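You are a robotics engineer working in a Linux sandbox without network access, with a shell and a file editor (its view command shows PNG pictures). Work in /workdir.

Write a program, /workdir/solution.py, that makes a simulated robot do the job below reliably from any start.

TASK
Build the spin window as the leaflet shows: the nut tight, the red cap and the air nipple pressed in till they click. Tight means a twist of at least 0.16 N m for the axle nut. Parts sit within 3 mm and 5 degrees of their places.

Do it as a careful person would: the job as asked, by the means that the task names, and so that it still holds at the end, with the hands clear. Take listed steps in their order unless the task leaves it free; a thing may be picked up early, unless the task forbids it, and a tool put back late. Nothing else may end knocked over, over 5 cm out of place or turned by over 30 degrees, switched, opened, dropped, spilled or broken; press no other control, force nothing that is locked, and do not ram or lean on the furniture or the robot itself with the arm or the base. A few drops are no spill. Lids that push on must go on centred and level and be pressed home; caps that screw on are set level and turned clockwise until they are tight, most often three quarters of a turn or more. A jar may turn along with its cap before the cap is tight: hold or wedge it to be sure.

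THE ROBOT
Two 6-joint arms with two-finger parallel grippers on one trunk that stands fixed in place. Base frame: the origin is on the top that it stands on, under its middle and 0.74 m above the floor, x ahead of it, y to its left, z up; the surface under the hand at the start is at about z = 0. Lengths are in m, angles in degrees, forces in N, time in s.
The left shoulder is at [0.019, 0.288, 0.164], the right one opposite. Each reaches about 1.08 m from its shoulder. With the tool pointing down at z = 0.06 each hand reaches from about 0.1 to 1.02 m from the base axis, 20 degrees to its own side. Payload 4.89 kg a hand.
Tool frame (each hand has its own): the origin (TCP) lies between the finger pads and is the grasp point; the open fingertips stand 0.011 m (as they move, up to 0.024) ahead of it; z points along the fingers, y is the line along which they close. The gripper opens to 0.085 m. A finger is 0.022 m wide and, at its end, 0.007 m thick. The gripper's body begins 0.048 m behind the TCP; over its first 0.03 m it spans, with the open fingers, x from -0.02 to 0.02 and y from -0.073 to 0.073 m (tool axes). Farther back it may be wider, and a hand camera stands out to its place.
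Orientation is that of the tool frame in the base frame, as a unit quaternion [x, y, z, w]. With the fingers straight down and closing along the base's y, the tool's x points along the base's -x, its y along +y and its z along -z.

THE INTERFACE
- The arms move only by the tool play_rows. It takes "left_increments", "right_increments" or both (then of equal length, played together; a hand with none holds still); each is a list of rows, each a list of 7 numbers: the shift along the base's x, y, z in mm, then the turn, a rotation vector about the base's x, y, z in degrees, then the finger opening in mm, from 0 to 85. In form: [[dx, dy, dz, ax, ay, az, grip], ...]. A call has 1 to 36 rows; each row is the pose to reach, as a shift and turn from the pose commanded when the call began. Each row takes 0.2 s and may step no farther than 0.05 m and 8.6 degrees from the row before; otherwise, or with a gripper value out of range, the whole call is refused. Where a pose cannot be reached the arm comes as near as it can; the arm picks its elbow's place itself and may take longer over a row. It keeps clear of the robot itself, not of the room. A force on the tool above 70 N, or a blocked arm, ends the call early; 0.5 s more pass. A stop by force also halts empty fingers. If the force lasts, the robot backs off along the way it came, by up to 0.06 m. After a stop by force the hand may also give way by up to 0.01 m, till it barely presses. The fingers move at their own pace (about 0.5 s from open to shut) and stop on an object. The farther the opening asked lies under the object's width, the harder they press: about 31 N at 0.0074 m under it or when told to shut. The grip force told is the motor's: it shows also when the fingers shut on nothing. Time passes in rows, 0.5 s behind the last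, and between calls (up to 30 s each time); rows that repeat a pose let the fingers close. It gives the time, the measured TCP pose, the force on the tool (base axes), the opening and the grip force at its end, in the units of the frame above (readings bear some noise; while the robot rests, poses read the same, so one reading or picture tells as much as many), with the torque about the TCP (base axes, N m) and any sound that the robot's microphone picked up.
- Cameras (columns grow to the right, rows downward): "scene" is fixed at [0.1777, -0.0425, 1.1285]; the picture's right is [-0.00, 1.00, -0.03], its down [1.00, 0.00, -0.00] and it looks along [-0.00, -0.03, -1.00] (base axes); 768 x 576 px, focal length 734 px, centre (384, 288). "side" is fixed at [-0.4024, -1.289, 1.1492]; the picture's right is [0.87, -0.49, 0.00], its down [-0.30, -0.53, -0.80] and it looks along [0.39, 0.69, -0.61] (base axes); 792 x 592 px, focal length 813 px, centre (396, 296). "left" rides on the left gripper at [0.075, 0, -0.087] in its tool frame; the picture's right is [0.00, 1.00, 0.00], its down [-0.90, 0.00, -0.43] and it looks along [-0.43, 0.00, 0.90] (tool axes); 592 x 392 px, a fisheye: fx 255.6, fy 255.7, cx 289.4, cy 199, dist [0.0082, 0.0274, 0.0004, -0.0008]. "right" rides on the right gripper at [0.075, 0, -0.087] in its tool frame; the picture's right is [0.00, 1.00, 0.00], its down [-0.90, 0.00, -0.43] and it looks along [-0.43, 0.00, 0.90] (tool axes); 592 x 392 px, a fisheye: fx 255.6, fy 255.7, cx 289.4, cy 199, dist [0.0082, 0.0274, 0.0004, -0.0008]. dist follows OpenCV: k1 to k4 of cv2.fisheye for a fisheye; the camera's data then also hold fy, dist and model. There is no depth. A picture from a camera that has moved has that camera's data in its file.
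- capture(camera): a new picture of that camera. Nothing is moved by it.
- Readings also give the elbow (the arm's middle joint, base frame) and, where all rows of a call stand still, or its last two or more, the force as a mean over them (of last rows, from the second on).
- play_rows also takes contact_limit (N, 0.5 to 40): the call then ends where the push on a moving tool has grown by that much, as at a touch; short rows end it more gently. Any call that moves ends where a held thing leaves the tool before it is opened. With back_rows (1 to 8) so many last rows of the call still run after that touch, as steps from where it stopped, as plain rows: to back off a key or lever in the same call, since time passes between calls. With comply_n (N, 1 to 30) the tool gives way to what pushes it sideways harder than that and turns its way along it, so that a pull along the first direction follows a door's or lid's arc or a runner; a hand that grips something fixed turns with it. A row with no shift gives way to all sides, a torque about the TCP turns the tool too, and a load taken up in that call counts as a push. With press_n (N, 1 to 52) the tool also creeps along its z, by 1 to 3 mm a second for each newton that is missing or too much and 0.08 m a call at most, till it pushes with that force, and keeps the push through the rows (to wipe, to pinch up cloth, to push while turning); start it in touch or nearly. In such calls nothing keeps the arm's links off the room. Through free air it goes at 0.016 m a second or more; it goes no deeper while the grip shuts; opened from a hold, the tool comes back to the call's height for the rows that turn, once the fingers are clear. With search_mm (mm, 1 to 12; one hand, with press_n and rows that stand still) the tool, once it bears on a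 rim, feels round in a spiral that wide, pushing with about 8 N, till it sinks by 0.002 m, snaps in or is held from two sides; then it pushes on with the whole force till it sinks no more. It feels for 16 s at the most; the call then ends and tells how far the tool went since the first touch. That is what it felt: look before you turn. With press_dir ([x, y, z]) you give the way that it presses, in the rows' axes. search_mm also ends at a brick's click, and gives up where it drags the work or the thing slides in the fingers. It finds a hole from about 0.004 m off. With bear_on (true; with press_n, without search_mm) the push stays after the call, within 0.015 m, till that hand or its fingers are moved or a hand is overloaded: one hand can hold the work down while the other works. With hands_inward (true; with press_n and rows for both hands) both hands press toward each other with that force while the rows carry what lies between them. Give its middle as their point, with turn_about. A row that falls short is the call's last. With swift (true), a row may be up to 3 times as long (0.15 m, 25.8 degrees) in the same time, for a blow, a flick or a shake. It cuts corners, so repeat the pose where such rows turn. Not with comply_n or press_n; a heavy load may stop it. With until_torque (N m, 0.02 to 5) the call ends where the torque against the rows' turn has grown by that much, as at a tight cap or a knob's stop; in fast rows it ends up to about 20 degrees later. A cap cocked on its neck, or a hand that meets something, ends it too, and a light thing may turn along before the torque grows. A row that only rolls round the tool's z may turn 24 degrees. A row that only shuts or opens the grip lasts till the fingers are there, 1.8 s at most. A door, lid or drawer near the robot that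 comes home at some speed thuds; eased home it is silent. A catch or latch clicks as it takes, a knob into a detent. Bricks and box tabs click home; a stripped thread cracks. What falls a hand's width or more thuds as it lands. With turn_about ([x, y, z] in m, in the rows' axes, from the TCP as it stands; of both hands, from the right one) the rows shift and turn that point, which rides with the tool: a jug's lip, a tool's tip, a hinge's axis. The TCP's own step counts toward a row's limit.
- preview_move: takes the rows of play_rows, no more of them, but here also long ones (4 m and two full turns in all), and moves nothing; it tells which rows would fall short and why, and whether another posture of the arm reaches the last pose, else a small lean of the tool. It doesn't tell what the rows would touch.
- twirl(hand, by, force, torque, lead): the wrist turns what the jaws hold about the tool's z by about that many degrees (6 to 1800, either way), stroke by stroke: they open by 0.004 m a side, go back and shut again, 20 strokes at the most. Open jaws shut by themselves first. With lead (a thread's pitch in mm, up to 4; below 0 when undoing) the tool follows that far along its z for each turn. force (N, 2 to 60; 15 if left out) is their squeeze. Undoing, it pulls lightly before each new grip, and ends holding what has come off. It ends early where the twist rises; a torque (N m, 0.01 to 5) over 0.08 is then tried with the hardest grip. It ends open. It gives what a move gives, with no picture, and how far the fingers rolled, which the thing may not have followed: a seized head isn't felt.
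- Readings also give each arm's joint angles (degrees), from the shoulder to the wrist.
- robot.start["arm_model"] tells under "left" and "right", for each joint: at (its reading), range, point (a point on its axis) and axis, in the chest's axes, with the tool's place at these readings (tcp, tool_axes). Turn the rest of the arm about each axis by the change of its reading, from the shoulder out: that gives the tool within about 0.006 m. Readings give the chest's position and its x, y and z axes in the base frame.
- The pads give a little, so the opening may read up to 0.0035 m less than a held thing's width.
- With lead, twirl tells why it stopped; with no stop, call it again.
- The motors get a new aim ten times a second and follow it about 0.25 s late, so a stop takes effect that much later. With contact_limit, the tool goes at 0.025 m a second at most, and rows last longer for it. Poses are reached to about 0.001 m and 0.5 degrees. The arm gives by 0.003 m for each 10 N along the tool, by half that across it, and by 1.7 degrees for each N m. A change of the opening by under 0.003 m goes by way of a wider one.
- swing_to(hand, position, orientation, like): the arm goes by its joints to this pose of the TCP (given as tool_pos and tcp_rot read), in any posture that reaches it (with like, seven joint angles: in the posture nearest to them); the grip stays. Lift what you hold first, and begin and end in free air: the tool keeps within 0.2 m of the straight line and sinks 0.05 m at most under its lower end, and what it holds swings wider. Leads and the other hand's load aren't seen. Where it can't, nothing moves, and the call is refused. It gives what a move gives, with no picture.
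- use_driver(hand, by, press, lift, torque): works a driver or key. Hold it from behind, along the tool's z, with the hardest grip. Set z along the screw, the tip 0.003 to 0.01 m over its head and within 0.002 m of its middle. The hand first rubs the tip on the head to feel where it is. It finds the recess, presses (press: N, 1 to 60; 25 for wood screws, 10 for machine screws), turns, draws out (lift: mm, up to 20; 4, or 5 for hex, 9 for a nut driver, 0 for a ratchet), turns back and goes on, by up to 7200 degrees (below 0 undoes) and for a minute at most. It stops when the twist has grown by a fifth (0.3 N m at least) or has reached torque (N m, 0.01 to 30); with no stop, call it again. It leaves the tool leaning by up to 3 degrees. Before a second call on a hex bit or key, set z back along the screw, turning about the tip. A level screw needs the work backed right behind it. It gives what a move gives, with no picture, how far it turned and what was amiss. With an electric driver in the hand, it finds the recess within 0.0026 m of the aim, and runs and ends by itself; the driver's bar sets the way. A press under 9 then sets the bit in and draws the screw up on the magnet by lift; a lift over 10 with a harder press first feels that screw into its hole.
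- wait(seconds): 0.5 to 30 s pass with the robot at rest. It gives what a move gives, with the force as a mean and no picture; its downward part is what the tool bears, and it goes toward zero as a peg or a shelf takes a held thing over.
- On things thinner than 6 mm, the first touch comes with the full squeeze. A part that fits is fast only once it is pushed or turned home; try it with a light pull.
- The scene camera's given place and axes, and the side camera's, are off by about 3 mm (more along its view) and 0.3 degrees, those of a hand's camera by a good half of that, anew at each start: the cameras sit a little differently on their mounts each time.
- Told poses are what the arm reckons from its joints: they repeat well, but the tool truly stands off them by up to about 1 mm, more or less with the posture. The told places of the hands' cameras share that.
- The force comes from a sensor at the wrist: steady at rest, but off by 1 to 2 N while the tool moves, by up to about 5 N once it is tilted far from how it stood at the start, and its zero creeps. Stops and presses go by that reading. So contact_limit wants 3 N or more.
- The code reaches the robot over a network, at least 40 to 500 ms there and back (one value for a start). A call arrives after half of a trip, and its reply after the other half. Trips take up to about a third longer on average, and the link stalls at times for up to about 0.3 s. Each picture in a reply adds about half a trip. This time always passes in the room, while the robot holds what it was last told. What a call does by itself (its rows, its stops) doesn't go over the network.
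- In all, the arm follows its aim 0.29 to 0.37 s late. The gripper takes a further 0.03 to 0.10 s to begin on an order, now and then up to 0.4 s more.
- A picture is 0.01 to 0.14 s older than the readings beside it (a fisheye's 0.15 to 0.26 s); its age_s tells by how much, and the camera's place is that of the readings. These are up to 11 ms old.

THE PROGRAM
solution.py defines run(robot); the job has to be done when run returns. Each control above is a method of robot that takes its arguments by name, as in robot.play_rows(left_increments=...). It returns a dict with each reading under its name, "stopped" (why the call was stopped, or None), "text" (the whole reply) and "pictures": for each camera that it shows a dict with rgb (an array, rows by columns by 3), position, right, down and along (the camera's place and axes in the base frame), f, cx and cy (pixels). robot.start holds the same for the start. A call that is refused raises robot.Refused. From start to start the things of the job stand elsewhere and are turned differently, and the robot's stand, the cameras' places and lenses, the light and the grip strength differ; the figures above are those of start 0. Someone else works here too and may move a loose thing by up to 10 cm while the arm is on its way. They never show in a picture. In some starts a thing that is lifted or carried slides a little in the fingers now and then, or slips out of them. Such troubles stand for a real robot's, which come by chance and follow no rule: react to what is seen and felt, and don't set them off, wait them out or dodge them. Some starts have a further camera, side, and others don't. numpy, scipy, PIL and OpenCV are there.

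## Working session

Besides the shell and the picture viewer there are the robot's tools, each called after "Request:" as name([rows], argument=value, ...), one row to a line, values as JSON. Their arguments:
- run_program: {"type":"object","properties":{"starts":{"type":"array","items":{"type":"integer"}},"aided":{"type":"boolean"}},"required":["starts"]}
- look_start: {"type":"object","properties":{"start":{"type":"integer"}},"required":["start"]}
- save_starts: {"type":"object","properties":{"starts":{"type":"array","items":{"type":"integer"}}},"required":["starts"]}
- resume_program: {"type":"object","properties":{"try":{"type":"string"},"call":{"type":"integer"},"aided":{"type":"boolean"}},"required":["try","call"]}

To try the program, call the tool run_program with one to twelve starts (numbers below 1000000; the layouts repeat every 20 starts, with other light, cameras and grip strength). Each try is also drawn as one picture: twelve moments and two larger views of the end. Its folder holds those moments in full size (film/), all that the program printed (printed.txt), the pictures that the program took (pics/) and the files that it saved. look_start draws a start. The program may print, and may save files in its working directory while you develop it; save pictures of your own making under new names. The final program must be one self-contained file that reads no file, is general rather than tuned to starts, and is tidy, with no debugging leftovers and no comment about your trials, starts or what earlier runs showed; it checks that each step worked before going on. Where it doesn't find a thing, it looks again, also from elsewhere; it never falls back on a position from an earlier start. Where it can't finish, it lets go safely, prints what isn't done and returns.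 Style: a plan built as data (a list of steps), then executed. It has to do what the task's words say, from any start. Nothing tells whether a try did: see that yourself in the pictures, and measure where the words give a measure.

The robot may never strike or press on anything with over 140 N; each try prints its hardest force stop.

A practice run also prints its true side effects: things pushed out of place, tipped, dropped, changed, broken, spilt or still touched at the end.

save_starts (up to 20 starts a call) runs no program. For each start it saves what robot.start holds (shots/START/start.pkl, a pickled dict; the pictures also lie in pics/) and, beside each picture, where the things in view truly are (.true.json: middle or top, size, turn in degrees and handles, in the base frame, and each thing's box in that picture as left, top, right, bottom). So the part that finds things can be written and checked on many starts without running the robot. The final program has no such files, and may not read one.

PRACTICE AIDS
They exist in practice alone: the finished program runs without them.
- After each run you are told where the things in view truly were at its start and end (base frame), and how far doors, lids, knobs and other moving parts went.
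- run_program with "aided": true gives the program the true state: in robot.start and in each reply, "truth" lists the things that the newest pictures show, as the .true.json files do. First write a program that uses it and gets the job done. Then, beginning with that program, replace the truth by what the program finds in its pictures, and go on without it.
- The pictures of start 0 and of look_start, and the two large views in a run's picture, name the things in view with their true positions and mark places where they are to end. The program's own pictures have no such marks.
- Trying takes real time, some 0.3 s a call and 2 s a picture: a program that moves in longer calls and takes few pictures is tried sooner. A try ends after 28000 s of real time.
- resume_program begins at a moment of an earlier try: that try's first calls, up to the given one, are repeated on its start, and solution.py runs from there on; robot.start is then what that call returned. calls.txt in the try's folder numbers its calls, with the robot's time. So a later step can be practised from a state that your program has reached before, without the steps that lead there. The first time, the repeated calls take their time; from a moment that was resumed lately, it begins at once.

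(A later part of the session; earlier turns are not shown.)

```bash
cd /workdir; cat src/a_head.py src/b_shapes.py src/c_vision.py
```

```text
"""Builds the spin window: finds each part with the hand cameras and fits it as the leaflet shows.

Lengths are in metres and angles in degrees, unless a name or a comment says millimetres.
"""
import re
from collections import namedtuple
from dataclasses import dataclass
from functools import cached_property, partial
from typing import Callable

import cv2
import numpy as np
from scipy import ndimage
from scipy.spatial.transform import Rotation

MM = 0.001
UP = np.array([0.0, 0.0, 1.0])


class Failure(Exception):
    """The job cannot be finished."""


class Setback(Failure):
    """An action did not have its effect; the step can be tried again."""


# ---------------------------------------------------------------- geometry

def turn(vector):
    return Rotation.from_rotvec(vector, degrees=True).as_matrix()


def heading(angle):
    angle = np.radians(angle)
    return np.stack([np.cos(angle), np.sin(angle), np.zeros_like(angle)], -1)


def bearing(vector):
    return np.degrees(np.arctan2(vector[1], vector[0]))


def wrap(angle):
    return (angle + 180) % 360 - 180


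def length(vector):
    return np.sqrt(np.einsum("...k,...k", vector, vector))


def unit(vector):
    return vector / (length(vector)[..., None] + 1e-12)


def swing(source, target):
    """The shortest rotation vector that takes one direction to another."""
    normal = np.cross(source, target)
    return unit(normal) * np.degrees(np.arctan2(length(normal), np.dot(source, target)))


def tilted(axis):
    """The base's axes, swung so that z runs along this axis."""
    return turn(swing(UP, unit(axis + [1e-6, 0, 0])))


def at_height(point, z):
    return np.array([point[0], point[1], z])


def level_distance(points, other):
    return length((points - other)[..., :2])


def box_points(*ranges):
    """Three points along each range, in all their combinations."""
    return np.stack(np.meshgrid(*(np.unique(np.linspace(*ends, 3)) for ends in ranges)), -1).reshape(-1, 3)


# ---------------------------------------------------------------- the robot's build

HANDS = ("left", "right")
OTHER = {"left": "right", "right": "left"}
INWARD = {"left": -1, "right": 1}
DOWN = np.diag([-1.0, 1.0, -1.0])
CAMERA_PLACE = np.array([0.075, 0.0, -0.087])
CAMERA_AXES = unit(np.array([[0.0, 1.0, 0.0], [-0.903, 0.0, -0.43], [-0.43, 0.0, 0.903]])).T
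WRIST_BEHIND_TOOL = 0.242
WRIST_BESIDE_ARM = 0.127
OPEN = 0.085


def fingertip(gap):
    """How far the fingertips stand ahead of the TCP at this opening."""
    return np.sqrt(0.05715 ** 2 - (gap / 2 - 0.00575) ** 2) - 0.0326


@dataclass
class Pose:
    """A place and three axes (the columns), of a tool or of a part."""
    place: np.ndarray
    axes: np.ndarray

    @staticmethod
    def down(place, yaw):
        return Pose(np.array(place, float), turn(UP * yaw) @ DOWN)

    @staticmethod
    def of(numbers):
        """From place, lean (two numbers) and yaw."""
        return Pose(numbers[:3], turn([*numbers[3:5], 0]) @ turn(UP * numbers[5]) @ DOWN)

    @property
    def lean(self):
        return swing(-UP, self.axes[:, 2])

    @property
    def yaw(self):
        return bearing(-turn(-self.lean) @ self.axes[:, 0])

    def shifted(self, shift):
        return Pose(self.place + shift, self.axes)

    def raised(self, height):
        """Lifted to this height, unless it is higher."""
        return self.shifted(UP * max(0.0, height - self.place[2]))

    def backed(self, distance):
        return self.shifted(-distance * self.axes[:, 2])

    def to_base(self, points):
        return self.place + np.asarray(points) @ self.axes.T

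    def to_own(self, points):
        return (np.asarray(points) - self.place) @ self.axes

    def carrying(self, other):
        """The pose in the base frame of something given in this frame."""
        return Pose(self.to_base(other.place), self.axes @ other.axes)

    def seeing(self, other):
        """The pose in this frame of something given in the base frame."""
        return Pose(self.to_own(other.place), self.axes.T @ other.axes)


# ---------------------------------------------------------------- the shapes of the parts

def circle(radius, z, spacing, centre=(0.0, 0.0)):
    """Points on a level circle, with their tangents."""
    count = max(12, int(2 * np.pi * radius / spacing))
    angles = (np.arange(count) + 0.5) * 360 / count
    return radius * heading(angles) + [*centre, z], heading(angles + 90)


def line(start, end, spacing):
    """Points on a straight line, with their tangents."""
    count = int(length(end - start) / spacing)
    shares = (np.arange(count)[:, None] + 0.5) / max(count, 1)
    return start + shares * (end - start), np.tile(unit(end - start), (count, 1))


def joined(pieces):
    return tuple(np.concatenate(column) for column in zip(*pieces))


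# A thing's colour, the least share of its picture that has it, and the least match of its outline.
Looks = namedtuple("Looks", "colour share match")


class Turned:
    """A round part. Its own z runs up its axis from the middle of its foot.

    tilts: how far its axis may be off the vertical where it is propped up or has fallen over.
    section: the corners (radius, height) of its cross-section in millimetres; a third entry
    marks a corner that does not show as an edge.
    """
    CELL = 0.25 * MM

    def __init__(self, name, looks, tilts, section):
        self.name, self.looks, self.tilts = name, looks, tilts
        self.corners = np.array([corner[:2] for corner in section]) * MM
        self.edges = self.corners[[len(corner) == 2 for corner in section]]
        self.radius, self.height = self.corners.max(0)
        self.middle = UP * self.height / 2
        self.size = np.hypot(self.radius, self.height / 2)
        cells = np.round(self.corners / self.CELL).astype(np.int32)
        solid = cv2.fillPoly(np.zeros(cells.max(0)[::-1] + [5, 3], np.uint8), [cells + [0, 2]], 1)
        self.solid = cv2.erode(solid, np.ones((3, 3))) > 0
        self.tops = (solid.T * (np.arange(len(solid)) - 2)).max(1) * self.CELL

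    def hides(self, points, eye):
        """Which of the points this part hides from the eye (all in its own frame)."""
        ways = unit(eye - points)
        nearest = np.sum((self.middle - points) * ways, -1)
        steps = np.maximum(nearest[:, None] + np.arange(-self.size, self.size, 1.5 * MM), 0.7 * MM)
        x, y, z = (points.T[..., None] + steps * ways.T[..., None]) / self.CELL
        cells = (z + 2.5).astype(int), (np.sqrt(x * x + y * y) + 0.5).astype(int)
        return self.solid.take(np.ravel_multi_index(cells, self.solid.shape, mode="clip")).any(1)

    def outline(self, eye, spacing):
        """Points and tangents of the edges that the eye can see."""
        pieces = [circle(radius, z, spacing) for radius, z in self.edges]
        for (r0, z0), (r1, z1) in zip(self.corners, self.corners[1:]):
            if z1 > z0:
                share = (r0 + (r1 - r0) * (eye[2] - z0) / (z1 - z0)) / (length(eye[:2]) + 1e-9)
                for side in (-1, 1) if abs(share) < 0.9 else ():
                    out = heading(bearing(eye) + side * np.degrees(np.arccos(share)))
                    slant = length(np.cross(unit(eye), UP))
                    pieces.append(line(r0 * out + z0 * UP, r1 * out + z1 * UP, spacing / slant))
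        points, tangents = joined(pieces)
        seen = ~self.hides(points, eye)
        return points[seen], tangents[seen]

    def surface(self, eye):
        """Points spread evenly over the part's picture."""
        toward = unit(eye - self.middle)
        across = turn(swing(UP, toward))[:, :2]
        steps = np.linspace(-self.size, self.size, 25)
        points = self.middle + np.stack(np.meshgrid(steps, steps), -1).reshape(-1, 2) @ across.T
        return points[self.hides(points + unit(points - eye) * self.size * 2, eye)]

    def lowest(self, axis):
        """The height of the part's lowest point over the middle of its foot."""
        return np.min(self.corners @ [-length(axis[:2]), axis[2]])

    def skyline(self, points, margin):
        radii = np.arange(len(self.tops)) * self.CELL
        return (self.tops * (abs(length(points[:, None, :2]) - radii) < margin + self.CELL)).max(1)


FLOOR = 0.012
SOFT = "soft"
STATOR = Turned("motor stator", Looks("coils", 0.4, 0.36), (13, 35, 90), [
    (12.6, 0), (22.7, 0), (22.2, 12.4), (14.8, 12.4, SOFT), (14.8, 14), (12.8, 14)])
BEARING = Turned("ball bearing", Looks("seal", 0.18, 0.55), (20, 40, 90), [
    (6.4, 0.4), (8.5, 0), (11.5, 0), (13.8, 0.2), (13.8, 7.8), (11.5, 8), (8.5, 8), (6.4, 7.6)])
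SPACER = Turned("bearing spacer", Looks("brass", 0.25, 0.42), (90,), [
    (6.4, 0.2), (8.7, 0), (8.8, 11.9), (6.4, 11.7)])
ROTOR = Turned("rotor", Looks("blue", 0.2, 0.48), (11, 30, 90, 102), [
    (23.5, 0), (27.4, 0), (27.4, 17), (21, 20.3), (21, 45.9), (16, 45.9), (16, 52.5, SOFT), (14.6, 54.8),
    (10.7, 54.8), (10.7, 43, SOFT), (14.2, 43, SOFT), (14.2, 17), (23.5, 15, SOFT)])
DISC = Turned("glass disc", Looks("glass", 0.15, 0.52), (5, 15, 25, 180), [
    (16.7, 0), (22, 0), (22, 1.2, SOFT), (53, 1.2), (53.3, 5.8), (22, 5.3), (21.8, 14.8), (16.7, 13.8)])
NUT = Turned("axle nut", Looks("steel", 0.4, 0.46), (20, 75, 90, 180), [
    (4.2, 0), (8.7, 0), (8.7, 19.5), (14.2, 19.5), (14.2, 31.5), (4, 31.5)])
CAP = Turned("hub cap", Looks("red", 0.55, 0.55), (16, 90, 180), [
    (0, 11, SOFT), (15.5, 11, SOFT), (15.5, 0), (17.9, 0), (17.9, 13), (10, 16.8, SOFT), (0, 18, SOFT)])
RING = Turned("guard ring", Looks("black", 0.45, 0.58), (5, 15, 25, 180), [
    (62.5, 0, SOFT), (66.8, 0), (67, 22.2), (61, 24, SOFT), (55.7, 22.6), (55, 8.5), (62.5, 8.5, SOFT)])
NIPPLE = Turned("air nipple", Looks("brass", 0.3, 0.28), (80, 90, 100), [
    (0, 0, SOFT), (3.9, 0), (3.9, 14), (7.3, 14.3), (7.1, 25.7), (4.5, 26, SOFT), (4.5, 41, SOFT),
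    (4.1, 41.8), (2.1, 41.8), (2.1, 30, SOFT), (0, 30, SOFT)])
CUP = Turned("cup", Looks("white", 0.4, 0.4), (), [(56, 12, SOFT), (61.9, 12, SOFT), (61.9, 48.9), (56, 48.9)])
AXLE = Turned("axle", None, (), [(0, 12), (12, 12), (12, 28), (6, 28), (6, 55), (4, 55), (4, 72), (0, 72)])


class Box:
    """A box on the bench, given by the middle of its top and half its length and width."""

    def __init__(self, middle, half):
        self.middle, self.half = np.array(middle), np.array([*half, 0.0])
        self.corners = self.middle + np.array([[1, 1, 0], [-1, 1, 0], [-1, -1, 0], [1, -1, 0]]) * self.half
        self.size = length(self.half)

    def skyline(self, points, margin):
        return self.middle[2] * (abs(points - self.middle) < self.half + margin)[:, :2].all(1)

    def hides(self, points, eye):
        rise = (self.middle[2] - points[:, 2]) / (eye[2] - points[:, 2])
        return (0.01 < rise) & (rise < 1) & (self.skyline(points + rise[:, None] * (eye - points), 0.6 * MM) > 0)


class Housing:
    """The housing. Its origin lies under the axle, and its x runs toward the air port."""
    name, looks = "window housing", Looks("white", 0.3, 0.6)
    plate = Box((0.020, 0.0, 0.0105), (0.0945, 0.0695))
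    port = Box((0.094, 0.0, 0.0336), (0.0159, 0.0158))
    holes = Box((0.020, 0.0, 0.0121), (0.084, 0.058)).corners
    middle, size, radius = plate.middle, plate.size, 0.07

    def hides(self, points, eye):
        return CUP.hides(points, eye) | AXLE.hides(points, eye) | self.port.hides(points, eye)

    def outline(self, eye, spacing):
        pieces = [circle(radius, z, 2 * spacing) for radius, z in CUP.edges]
        pieces.append(circle(0.004, self.port.middle[2], spacing / 2, self.port.middle[:2]))
        pieces += [circle(0.0035, hole[2], spacing / 2, hole[:2]) for hole in self.holes]
        for box in (self.plate, self.port):
            pieces += [line(*ends, 3 * spacing) for ends in zip(box.corners, np.roll(box.corners, -1, 0))]
        points, tangents = joined(pieces)
        seen = ~self.hides(points, eye)
        return points[seen], tangents[seen]

    def surface(self, eye):
        steps = np.linspace(-0.9, 0.9, 15)
        return self.middle + np.stack(np.meshgrid(steps, steps, 0), -1).reshape(-1, 3) * self.plate.half

    def skyline(self, points, margin):
        floor = FLOOR * (self.plate.skyline(points, margin) > 0)
        return np.max([floor, *(piece.skyline(points, margin) for piece in (self.port, CUP, AXLE))], 0)


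HOUSING = Housing()


@dataclass
class Thing:
    """A shape at a pose; match tells how well the pictures bore that out."""
    shape: object
    pose: Pose
    match: float = 0.0

    @staticmethod
    def resting(shape, middle, axis, ground):
        """The part with its middle over this point and its lowest point on the ground."""
        foot = at_height(middle - axis * shape.height / 2, ground - shape.lowest(axis))
        return Thing(shape, Pose(foot, tilted(axis)))

    @property
    def foot(self):
        return self.pose.place

    @property
    def axis(self):
        return self.pose.axes[:, 2]

    @property
    def middle(self):
        return self.pose.to_base(self.shape.middle)

    @property
    def tilt(self):
        return np.degrees(np.arccos(np.clip(self.axis[2], -1, 1)))

    @property
    def bottom(self):
        return self.foot[2] + self.shape.lowest(self.axis)

    @property
    def top(self):
        return self.foot[2] - self.shape.lowest(-self.axis)

    def moved(self, shift, vector=(0, 0, 0)):
        """Shifted, and turned about its middle."""
        axes = turn(vector) @ self.pose.axes
        return Thing(self.shape, Pose(self.middle + shift - axes @ self.shape.middle, axes))

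    def hides(self, points, eye):
        return self.shape.hides(self.pose.to_own(points), self.pose.to_own(eye))

    def skyline(self, points, margin):
        """How high the thing stands at these points, or within the margin of them."""
        if self.tilt > 3:
            return self.top * (level_distance(points, self.middle) < self.shape.size + margin)
        tops = self.shape.skyline(self.pose.to_own(points), margin)
        return (tops + self.foot[2]) * (tops > 0)


ORIGIN = Pose(np.zeros(3), np.eye(3))
CAMERA_STAND = [Thing(Box((-0.01, 0.0, 0.103), (0.086, 0.028)), ORIGIN), Thing(Box(UP, (0.02, 0.02)), ORIGIN)]

# ---------------------------------------------------------------- pictures

def ramp(values, low, high):
    return np.clip((values - low) / (high - low), 0, 1)


Tones = namedtuple("Tones", "warm pink light shade")
COLOURS = {
    "red": lambda t: ramp(t.pink + t.warm, 0.6, 0.9) * ramp(t.pink, 0.15, 0.3),
    "seal": lambda t: ramp(t.pink, 0.1, 0.22) * ramp(t.pink + t.warm, 1.2, 0.9) * ramp(t.warm - t.pink, 0.15, 0.05),
    "coils": lambda t: np.maximum(ramp(t.warm + t.pink, 0.33, 0.45) * ramp(t.warm - t.pink, 0.05, 0.15),
                                  ramp(t.shade, 0.8, 0.6) * ramp(t.warm, -0.15, -0.05)),
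    "brass": lambda t: ramp(-t.pink, 0.15, 0.3) * np.maximum(ramp(t.light, 254, 245), ramp(-t.pink, 0.36, 0.45)),
    "blue": lambda t: ramp(-t.warm, 0.27, 0.38),
    "glass": lambda t: ramp(-t.pink, 0.02, 0.08) * ramp(abs(t.warm), 0.2, 0.14),
    "steel": lambda t: np.maximum(ramp(abs(t.warm - 0.03), 0.16, 0.1), 0.6 * ramp(t.shade, 0.7, 0.5)),
    "black": lambda t: ramp(t.light, 160, 110) * ramp(abs(t.warm), 0.2, 0.12),
    "white": lambda t: ramp(t.light, 100, 140) * ramp(abs(t.warm - 0.03), 0.16, 0.1),
    "dark": lambda t: ramp(t.shade, 0.85, 0.6),
    "wood": lambda t: ramp(t.warm, 0.12, 0.17) * ramp(t.warm + t.pink, 0.45, 0.35) * ramp(t.shade, 0.6, 0.8),
    "board": lambda t: ramp(abs(t.warm + 0.2), 0.14, 0.1) * ramp(t.pink, 0.12, 0.08) * ramp(t.shade, 0.75, 0.9),
}


def gripper_boxes(gap):
    """Points on the fingers, on their links and on the gripper's body, box by box, in tool axes."""
    tip, pad = fingertip(gap), gap / 2
    halves = [(0.011, pad, pad + 0.0075, tip - 0.038, tip),
              (0.011, pad, pad + 0.015, tip - 0.038, tip - 0.006),
              (0.014, pad, pad + 0.030, tip - 0.058, tip - 0.036),
              (0.019, pad / 2, pad / 2 + 0.052, -0.078, tip - 0.052),
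              (0.020, 0.0, 0.073, -0.078, -0.048)]
    return [box_points((-x, x), (side * y0, side * y1), (z0, z1)) for x, y0, y1, z0, z1 in halves for side in (-1, 1)]


def hand_points(gap):
    camera = box_points((0.02, 0.1), (-0.025, 0.025), (-0.125, -0.072))
    wrist = [circle(0.04, z, 0.02)[0] for z in (-0.08, -0.16, -0.24)]
    return np.concatenate([*gripper_boxes(gap), camera, *wrist])


class View:
    """A picture of a hand camera, with the tool's pose. The mount is the camera's in the tool."""

    def __init__(self, picture, tool_place, gap, mount):
        told = np.array([picture["right"], picture["down"], picture["along"]]).T
        self.tool = Pose(np.array(tool_place), Rotation.from_matrix(told @ CAMERA_AXES.T).as_matrix())
        self.picture, self.gap, self.mount = picture, gap, mount
        self.rgb = cv2.GaussianBlur(picture["rgb"].astype(np.float32), (0, 0), 0.7)

    @property
    def eye(self):
        return self.tool.to_base(self.mount.place)

    def pixels(self, points):
        lens = self.picture
        own = self.tool.carrying(self.mount).to_own(points)
        aside = length(own[..., :2]) + 1e-12
        angle = np.minimum(np.arctan2(aside, own[..., 2]), 1.7)
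        bent = angle * np.polyval([*lens["dist"][::-1], 1.0], angle ** 2)
        return own[..., :2] * (bent / aside)[..., None] * [lens["f"], lens["fy"]] + [lens["cx"], lens["cy"]]

    def pixel_size(self, point):
        return length(point - self.eye) / self.picture["f"]

    @cached_property
    def clear(self):
        """Where the picture shows the room: inside the lens's circle and beside the gripper."""
        lens = self.picture
        clear = np.zeros(self.rgb.shape[:2], np.uint8)
        cv2.circle(clear, (int(lens["cx"]), int(lens["cy"])), int(1.16 * lens["f"]), 1, -1)
        for box in gripper_boxes(self.gap):
            pixels = self.pixels(self.tool.to_base(box))
            cv2.fillConvexPoly(clear, cv2.convexHull(np.round(pixels).astype(np.int32)), 0)
        return cv2.erode(clear, np.ones((7, 7)), borderValue=0).astype(np.float32)

    @staticmethod
    def sample(image, pixels):
        """The image at these pixels (rows of them, or one row); zero outside."""
        if pixels.size == 0:
            return np.zeros(pixels.shape[:-1] + image.shape[2:])
        grid = pixels.reshape(-1, *pixels.shape[-2:]).astype(np.float32)
        return cv2.remap(image, grid, None, cv2.INTER_LINEAR).reshape(pixels.shape[:-1] + image.shape[2:])

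    def shows(self, points):
        """Which points lie in the clear part of the picture, or between the fingertips."""
        points = np.atleast_2d(points)
        between = (abs(self.tool.to_own(points) - [0, 0, 0.02]) < [0.03, self.gap / 2 + 0.5 * MM, 0.04]).all(-1)
        return between | (self.sample(self.clear, self.pixels(points)) > 0.99)

    def sees(self, points, screens):
        """Which points the picture shows with none of the screens in the way."""
        seen = self.shows(points)
        for screen in screens:
            seen[seen] = ~screen.hides(points[seen], self.eye)
        return seen

    @cached_property
    def grain(self):
        """The direction of the edge at each pixel, as cosine and sine of twice its angle."""
        across, down = (cv2.Sobel(self.rgb, cv2.CV_32F, *order, scale=1 / 8) for order in ((1, 0), (0, 1)))
        xx, yy, xy = (across * across).sum(2), (down * down).sum(2), (across * down).sum(2)
        faint = (3 + 0.03 * self.rgb.max(2)) ** 2
        return np.stack([xx - yy, 2 * xy], -1) / (xx + yy + faint)[..., None]

    @cached_property
    def bustle(self):
        return cv2.GaussianBlur(length(self.grain), (0, 0), 3)

    def calm(self, points):
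        """How free of edges (0 to 1) the picture is at these points."""
        return ramp(self.sample(self.bustle, self.pixels(points)), 0.3, 0.12)

    @cached_property
    def tones(self):
        """For each pixel: blue to orange, green to pink, brightness, and that against its surroundings."""
        red, green, blue = np.moveaxis(np.log(self.rgb + 6), -1, 0)
        light = self.rgb.max(2)
        around = cv2.morphologyEx(light, cv2.MORPH_CLOSE, np.ones((19, 19)))
        return np.dstack([(red - blue) / 2, red + blue - 2 * green, light, light / (around + 1)])

    def paint(self, colour, points):
        """How much of the colour (0 to 1) the picture shows at these points."""
        return COLOURS[colour](Tones(*np.moveaxis(self.sample(self.tones, self.pixels(points)), -1, 0)))

    def outline(self, thing, screens=()):
        """The visible edge points of a thing: places, pixels, normals and pixels per metre."""
        spacing = max(2 * self.pixel_size(thing.middle), min(thing.shape.radius, 0.04) / 15)
        points, tangents = thing.shape.outline(thing.pose.to_own(self.eye), spacing)
        points, tangents = thing.pose.to_base(points), tangents @ thing.pose.axes.T
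        seen = self.sees(points, screens)
        points, tangents = points[seen], tangents[seen]
        pixels = self.pixels(points)
        slopes = (self.pixels(points[:, None] + 1e-4 * np.eye(3)) - pixels[:, None]) / 1e-4
        normals = unit(np.einsum("nk,nkp->np", tangents, slopes))[:, ::-1] * [1, -1]
        return Outline(points, pixels, normals, slopes)

    def agreement(self, outline, shifts=np.zeros((1, 3))):
        """For each shift of the thing: how well the picture's edges run along its outline."""
        x, y = outline.normals.T
        grain = self.sample(self.grain, outline.pixels + np.tensordot(shifts, outline.slopes, (1, 1)))
        return grain[..., 0] * (x * x - y * y) + grain[..., 1] * 2 * x * y

    def edge_offsets(self, outline, reach):
        """How many pixels off each outline point the picture's edge lies, and how sure that is."""
        offsets = np.arange(-reach - 1, reach + 1.1, 0.5)
        pixels = outline.pixels[:, None] + offsets[:, None] * outline.normals[:, None]
        colours = self.sample(self.rgb, pixels)
        steepness = length(colours[:, 2:] - colours[:, :-2])
        before, here, after = steepness[:, :-2], steepness[:, 1:-1], steepness[:, 2:]
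        x, y = outline.normals.T[..., None]
        grain = self.sample(self.grain, pixels[:, 2:-2])
        sure = ramp(grain[..., 0] * (x * x - y * y) + grain[..., 1] * 2 * x * y, 0.15, 0.8)
        sure = sure * (here >= before) * (here > after)
        offsets = offsets[2:-2] + 0.25 * np.clip((after - before) / (abs(2 * here - before - after) + 1e-6), -1, 1)
        best = np.argmax(sure * here ** 0.5 * np.exp(-(offsets / reach) ** 2), 1)
        return offsets[np.arange(len(best)), best], sure[np.arange(len(best)), best]


@dataclass
class Outline:
    points: np.ndarray
    pixels: np.ndarray
    normals: np.ndarray
    slopes: np.ndarray

    def levers(self, centre, axes):
        """How far each edge moves (pixels) for a millimetre along and a degree about each axis."""
        pushes = np.einsum("nkp,np->nk", self.slopes, self.normals)
        return np.c_[pushes @ axes * MM, np.radians(np.cross(self.points - centre, pushes) @ axes)]


# ---------------------------------------------------------------- fitting shapes to pictures

def robust_step(levers, offsets, sure, play, gone):
    """The move that best explains the offsets, given its expected play and the way gone so far."""
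    stiffness = 1 / np.square(play)
    step = np.zeros(len(play))
    for width in (3.0, 1.5, 1.0, 0.7):
        weights = sure / (1 + ((offsets - levers @ step) / width) ** 2) ** 2
        weighted = levers.T * weights
        step = np.linalg.solve(weighted @ levers + np.diag(stiffness), weighted @ offsets - stiffness * gone)
    return step


def fitted(thing, views, play, screens=(), axes=np.eye(3)):
    """The thing moved onto the edges in the views. play: in mm along and degrees about the axes."""
    gone = np.zeros(6)
    for reach in (3, 3, 2, 1.5, 1.5):
        outlines = [(view, view.outline(thing, screens)) for view in views]
        found = [(outline.levers(thing.middle, axes), *view.edge_offsets(outline, reach))
                 for view, outline in outlines]
        step = robust_step(*joined(found), play, gone)
        gone += step
        thing = thing.moved(axes @ step[:3] * MM, axes @ step[3:])
    agreements = np.hstack([view.agreement(view.outline(thing, screens)) for view in views])
    thing.match = agreements.sum() / (agreements.size + 5)
    return thing


def slid(thing, views, reach, screens=(), ways=np.eye(3)[:2]):
    """The thing slid along two ways to where the views agree with it best."""
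    step = 1.6 * min(view.pixel_size(thing.middle) for view in views)
    steps = np.arange(-round(reach / step), round(reach / step) + 1) * step
    shifts = np.stack(np.meshgrid(steps, steps), -1).reshape(-1, 2) @ ways
    agreements = np.hstack([view.agreement(view.outline(thing, screens), shifts) for view in views])
    matches = agreements.sum(1) / (agreements.shape[1] + 5)
    thing = thing.moved(shifts[matches.argmax()])
    thing.match = matches.max()
    return thing


ON_BENCH = (20, 20, 0.01, 0.01, 0.01, 20)


def calibrated(housing, views):
    """Corrects the camera's mount till its views from several sides agree; gives the housing if they do."""
    mount = views[0].mount
    mount.place, mount.axes = CAMERA_PLACE, CAMERA_AXES
    singles = [fitted(slid(housing, [view], 0.012), [view], (20, 20, 5, 0.01, 0.01, 20)) for view in views]
    equations = np.vstack([np.c_[np.eye(3)[:, :2], -view.tool.axes] for view in views])
    rough = np.linalg.lstsq(equations, np.concatenate([single.foot for single in singles]), rcond=None)[0]
    housing = Thing(HOUSING, Pose(at_height(rough, 0), singles[0].pose.axes))
    mount.place, gone = mount.place + rough[2:], np.zeros(12)
    for reach in (3, 2, 1.5, 1.5):
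        outlines = [(view, view.outline(housing)) for view in views]
        found = [(np.c_[outline.levers(housing.middle, np.eye(3)), -outline.levers(view.eye, view.tool.axes)],
                  *view.edge_offsets(outline, reach)) for view, outline in outlines]
        step = robust_step(*joined(found), (*ON_BENCH, 2, 2, 2, 0.3, 0.3, 0.3), gone)
        gone += step
        housing = housing.moved(step[:3] * MM, step[3:6])
        mount.place, mount.axes = mount.place + step[6:9] * MM, turn(step[9:]) @ mount.axes
    singles = [fitted(housing, [view], ON_BENCH) for view in views]
    agreed = all(single.match > HOUSING.looks.match and length(single.foot - housing.foot) < 0.6 * MM for single in singles)
    return housing if agreed else None
```

```bash
cd /workdir; cat src/c_w_find.py src/d_motion.py
```

```text
# ---------------------------------------------------------------- finding things

CELL = 0.004
BENCH = np.stack(np.meshgrid(np.arange(-0.12, 0.62, CELL), np.arange(-0.76, 0.76, CELL), 0.0), -1)[:, :, 0]
BOARD = 0.008
PEDESTAL = 0.014


def hints(shape, colour, views, ground):
    """Places where the views show a patch of the colour and of the shape's size, the plainest first."""
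    cells = BENCH + UP * (shape.middle[2] + ground)
    steps = np.arange(-int(1.8 * shape.size / CELL), int(1.8 * shape.size / CELL) + 1) * CELL
    radii = np.hypot(*np.meshgrid(steps, steps))
    inside = (radii < shape.radius + CELL / 2) & (radii > 0.8 * shape.radius if shape is RING else True)
    around = ~inside & (radii < steps[-1])
    total, weight = np.zeros(cells.shape[:2]), np.full(cells.shape[:2], 0.3)
    for view in views:
        seen = view.shows(cells).astype(np.float32)
        layers = np.dstack([seen * view.paint(colour, cells), seen])
        (patch, shown), (margin, margin_shown) = (np.moveaxis(cv2.filter2D(layers, -1, kernel / kernel.sum()), -1, 0)
                                                  for kernel in (inside, around))
        trust = shown ** 2 * (0.3 / length(cells - view.eye)) ** 3
        total += trust * (patch / (shown + 1e-3) - margin / (margin_shown + 1e-3))
        weight += trust
    contrast = total / weight
    peaks = (contrast == ndimage.maximum_filter(contrast, max(7, int(shape.radius / CELL)))) & (contrast > 0.04)
    return cells[peaks][np.argsort(-contrast[peaks])]


def nearest_views(views, place, count=3):
    showing = [view for view in views if view.shows(place)[0]]
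    return sorted(showing, key=lambda view: view.pixel_size(place))[:count]


def colour_share(thing, views, screens=()):
    """How much of the thing's picture has its colour."""
    shares = [np.zeros(5)]
    for view in views:
        points = thing.pose.to_base(thing.shape.surface(thing.pose.to_own(view.eye)))
        shares.append(view.paint(thing.shape.looks.colour, points[view.sees(points, screens)]))
    return np.concatenate(shares).mean()


def postures(shape, place, tilts, grounds):
    """The part at a place, tilted by each of the angles to all sides, on each of the grounds."""
    axes = [turn(tilt * way) @ UP for tilt in tilts
            for way in heading(np.arange(0.0, 360, 360 if tilt % 180 == 0 else 60 if tilt < 15 else 24))]
    return [Thing.resting(shape, place, axis, ground) for axis in axes for ground in grounds]


def best(things):
    return max(things, key=lambda thing: thing.match)


def best_fit(guesses, views, play, screens):
    """Sifts the guesses by the first view, then by all views, and fits the few that are left."""
    guesses = sorted(guesses, key=lambda guess: -slid(guess, views[:1], 0.012, screens).match)[:10]
    guesses = sorted((slid(guess, views, 0.012, screens) for guess in guesses), key=lambda guess: -guess.match)[:3]
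    return best([fitted(guess, views, play, screens) for guess in guesses])


def is_shown(thing, views, screens=(), leniency=1.0):
    looks = thing.shape.looks
    return thing.match > leniency * looks.match and colour_share(thing, views, screens) > leniency * looks.share


def recognised(shape, place, views, tilts, grounds, screens):
    """The part as the views show it near the place, or None. Where in doubt, it is taken to stand level."""
    level = best_fit(postures(shape, place, [0], grounds), views, (3, 3, 0.1, 0.01, 0.01, 0.01), screens)
    guesses = [level, *postures(shape, place, tilts, grounds[:2])]
    askew = best_fit(guesses, views, (3, 3, 3, 5, 5, 5), screens)
    dev_seen(level, askew, views, screens)  # dev
    shown = [part for part in (level, askew) if is_shown(part, views, screens)]
    return max(shown, key=lambda part: part.match + 0.05 * (part is level), default=None)


def riding(housing, fixtures):
    """The things that are fixed to the housing, in the base frame."""
    return [Thing(thing.shape, housing.pose.carrying(thing.pose)) for thing in fixtures]


def find_housing(views, fixtures):
    """Finds the widest circle round the axle first, and then how the plate is turned about it."""
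    covers = [thing for thing in fixtures if thing.shape in (DISC, RING)]
    widest = covers[-1] if covers else Thing(CUP, ORIGIN)
    for place in hints(widest.shape, widest.shape.looks.colour, views, widest.foot[2])[:4]:
        near = nearest_views(views, place) or views
        starts = at_height(place, 0) + box_points((-0.035, 0.035), (-0.035, 0.035), (0, 0))
        axle = at_height(best([slid(widest.moved(start), near, 0.018) for start in starts]).foot, 0)
        housing = best([slid(Thing(HOUSING, Pose(axle, turn(UP * yaw))), near[:2], 0.002) for yaw in range(0, 360, 3)])
        housing = fitted(housing, near, ON_BENCH, riding(housing, fixtures))
        if is_shown(housing, near, riding(housing, fixtures)):
            return housing
    return None

# ---------------------------------------------------------------- moving the arms

class Arms:
    """Moves the two arms and keeps their newest readings."""

    def __init__(self, robot):
        self.robot = robot
        self.reading = robot.wait(seconds=0.5)
        self.sounds = []
        chest = np.array(self.reading["chest position"])
        model = robot.start["arm_model"]
        self.base = {hand: at_height(chest + model[hand]["point"][0], 0) for hand in HANDS}
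        self.opening = {hand: min(self.gap(hand), OPEN) for hand in HANDS}

    def pose(self, hand):
        axes = Rotation.from_quat(self.reading[f"{hand}_tcp_rot"]).as_matrix()
        return Pose(np.array(self.reading[f"{hand}_tool_pos"]), axes)

    def gap(self, hand):
        return self.reading[f"{hand}_finger_gap"]

    def force(self, hand):
        return np.array(self.reading[f"{hand}_force"])

    def twist(self, hand):
        return self.reading[f"{hand}_wrist_torque"][2]

    def wrist_offset(self, hand, pose):
        return at_height(pose.backed(WRIST_BEHIND_TOOL).place, 0) - self.base[hand]

    def pan(self, hand, pose):
        """The direction in which the arm points when the tool has this pose."""
        offset = self.wrist_offset(hand, pose)
        aside = np.degrees(np.arcsin(min(1.0, WRIST_BESIDE_ARM / length(offset))))
        return wrap(bearing(offset) - INWARD[hand] * aside)

    def roll(self, hand, pose):
        """How far the last joint is turned from its middle at this pose."""
        return wrap(pose.yaw - self.pan(hand, pose))

    def numbers(self, hand, pose):
        """Place, lean and a yaw that follows the joints, so that poses can be blended."""
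        return np.r_[pose.place, pose.lean[:2], self.pan(hand, pose) + self.roll(hand, pose)]

    def within_reach(self, hand, pose):
        """The pose moved, if need be, to where it is neither too near the arm's foot nor too far off."""
        offset = self.wrist_offset(hand, pose)
        height = pose.backed(WRIST_BEHIND_TOOL).place[2] - WRIST_BEHIND_TOOL
        nearest = np.interp(height, [-0.05, 0.02, 0.06], [0.32, 0.26, 0.225])
        farthest = np.interp(height, [0.03, 0.15, 0.3], [0.905, 0.88, 0.81])
        return pose.shifted(unit(offset) * np.clip(length(offset), nearest, farthest) - offset)

    def in_range(self, hand, pose):
        """A quick test of reach; the robot's own preview has the last word."""
        behind_pole = pose.place[0] < 0.11 and pose.place[1] * INWARD[hand] > 0
        reached = length(self.within_reach(hand, pose).place - pose.place) < MM
        return reached and not behind_pole and abs(self.roll(hand, pose)) < 160

    def in_free_air(self, hand, pose):
        """The pose moved, if need be, so that the hand can turn clear of the pole and the arm's foot."""
        pose = pose.shifted([max(0.0, min(0.14, 0.3 - abs(pose.place[1])) - pose.place[0]), 0, 0])
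        offset = self.wrist_offset(hand, pose)
        return self.within_reach(hand, pose.shifted(unit(offset) * max(0.0, 0.26 - length(offset))))

    def rows(self, hand, poses, step):
        """Rows that lead through the poses, easing in and out."""
        start = self.pose(hand)
        keys = np.array([self.numbers(hand, pose) for pose in [start, *poses]])
        legs = np.diff(keys, axis=0)
        effort = np.maximum(length(legs[:, :3]) / step, (length(legs[:, 3:5]) + abs(legs[:, 5])) / 8)
        effort = np.r_[0, np.cumsum(effort + 1e-9)]
        paces = np.ones(int(np.ceil(effort[-1])))
        if len(paces) > 1:
            paces = np.r_[0.5, paces[1:], 0.5]
        rows, before = [], np.zeros(3)
        for share in np.cumsum(paces) / paces.sum():
            pose = Pose.of(np.array([np.interp(share * effort[-1], effort, key) for key in keys.T]))
            vector = Rotation.from_matrix(pose.axes @ start.axes.T).as_rotvec(degrees=True)
            before = min(vector, vector - 360 * unit(vector), key=lambda way: length(way - before))
            rows.append(self.row(hand, pose.place - start.place, before))
        return rows

    def row(self, hand, shift=(0, 0, 0), vector=(0, 0, 0)):
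        return [float(value) for value in (*np.divide(shift, MM), *vector, self.opening[hand] / MM)]

    def note(self, reply):
        self.reading = reply
        self.sounds += [line for line in reply["text"].splitlines() if line.startswith("heard")]
        return reply

    def heard_snap(self):
        """Whether a catch was heard to take, and not to let go again."""
        catches = re.findall("snap|click|pop", " ".join(self.sounds))
        return bool(catches) and catches[-1] != "pop"

    def play(self, hand, rows, **options):
        """Plays rows; gives the reason if the call was stopped."""
        return self.note(self.robot.play_rows(**{f"{hand}_increments": rows}, **options))["stopped"]

    def rest(self, seconds=0.5):
        self.note(self.robot.wait(seconds=seconds))

    def grip(self, hand, opening):
        opening = float(np.clip(opening, 0, OPEN))
        if opening != self.opening[hand]:
            self.opening[hand] = opening
            self.play(hand, [self.row(hand)] * 2)

    def follow(self, hand, poses, step=0.045, **options):
        """Moves through the poses, in as many calls as it takes; gives the reason of a stop."""
        rows = np.array(self.rows(hand, poses, step))
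        while len(rows):
            now, rows = rows[:36], rows[36:]
            stopped = self.play(hand, now.tolist(), **options)
            if stopped:
                return stopped
            for row in rows:
                row[:3] -= now[-1, :3]
                row[3:6] = Rotation.from_matrix(turn(row[3:6]) @ turn(-now[-1, 3:6])).as_rotvec(degrees=True)
        return None

    def move(self, hand, *poses, step=0.045):
        """Moves through free air, and checks that the tool got there."""
        for way in (poses, poses[-1:]):
            stopped = self.follow(hand, way, step)
            if stopped:
                raise Setback(f"the {hand} arm was stopped ({stopped})")
            if length(self.pose(hand).place - way[-1].place) < 0.004:
                return
        raise Setback(f"the {hand} arm did not arrive")

    def feel(self, hand, pose, force=4.0, step=0.004):
        """Moves slowly to the pose; tells whether something was touched on the way."""
        return bool(self.follow(hand, [pose], step, contact_limit=force))

    def press(self, hand, force, **options):
        """Pushes straight down with the force for a moment."""
        self.play(hand, [self.row(hand)] * 8, press_n=force, press_dir=[0, 0, -1], **options)

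    def wind(self, hand, pose):
        """Rolls an upright tool quickly to the pose's yaw, and then goes the rest of the way."""
        angle = self.roll(hand, pose) - self.roll(hand, self.pose(hand))
        axis = -self.pose(hand).axes[:, 2]
        shares = np.linspace(0, 1, int(abs(angle) / 22) + 2)[1:]
        self.play(hand, [self.row(hand, vector=share * angle * axis) for share in shares], swift=True)
        self.move(hand, pose)

    def screw(self, hand, angle, torque):
        """Turns clockwise with a light push; tells whether the torque was reached on the way."""
        rows = [self.row(hand, vector=-turned * UP) for turned in range(20, angle + 1, 20)]
        return bool(self.play(hand, rows, press_n=3, until_torque=torque))

    def route(self, hand, start, goal, height):
        """Up to the height, across through free air, and down."""
        ends = [self.within_reach(hand, pose.raised(height)) for pose in (start, goal)]
        across = np.linspace(*(self.numbers(hand, pose) for pose in ends), 9)[1:-1]
        return [ends[0], *(self.in_free_air(hand, Pose.of(numbers)) for numbers in across), ends[1], goal]

    def can_follow(self, hand, poses):
        """Asks the robot whether the arm gets through these poses without meeting itself."""
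        rows = self.rows(hand, poses, 0.03)
        picks = np.unique(np.linspace(0, len(rows) - 1, 36).round().astype(int))
        try:
            reply = self.robot.preview_move(**{f"{hand}_increments": [rows[k] for k in picks]})
        except self.robot.Refused:
            return False
        return "fall short" not in reply["text"]

    def circling(self, hand, angle, radius=0.36):
        """A pose on the circle round the arm's foot; the angle counts away from the other arm."""
        place = self.base[hand] + radius * heading(-INWARD[hand] * angle) + 0.27 * UP
        return Pose.down(place, INWARD[hand] * (20 - angle))

    def is_parked(self, hand):
        return abs(self.pan(hand, self.pose(hand))) > 100

    def park(self, hand):
        """Swings the arm round to the back, which leaves the whole bench to the other one."""
        if not self.is_parked(hand):
            arc = [self.circling(hand, angle) for angle in range(0, 121, 20)]
            way = self.route(hand, self.pose(hand), arc[0], 0.16)
            self.move(hand, *way, *arc[1:], self.circling(hand, 148, 0.52))

    def unpark(self, hand):
        if self.is_parked(hand):
            self.move(hand, *(self.circling(hand, angle) for angle in range(120, -1, -20)))

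    def take_turn(self, hand):
        self.park(OTHER[hand])
        self.unpark(hand)

    def stand_back(self):
        """Draws both hands up and back from where they start, over the leaflet's top."""
        for hand in HANDS:
            self.move(hand, self.pose(hand).raised(0.3), self.circling(hand, 0))
```

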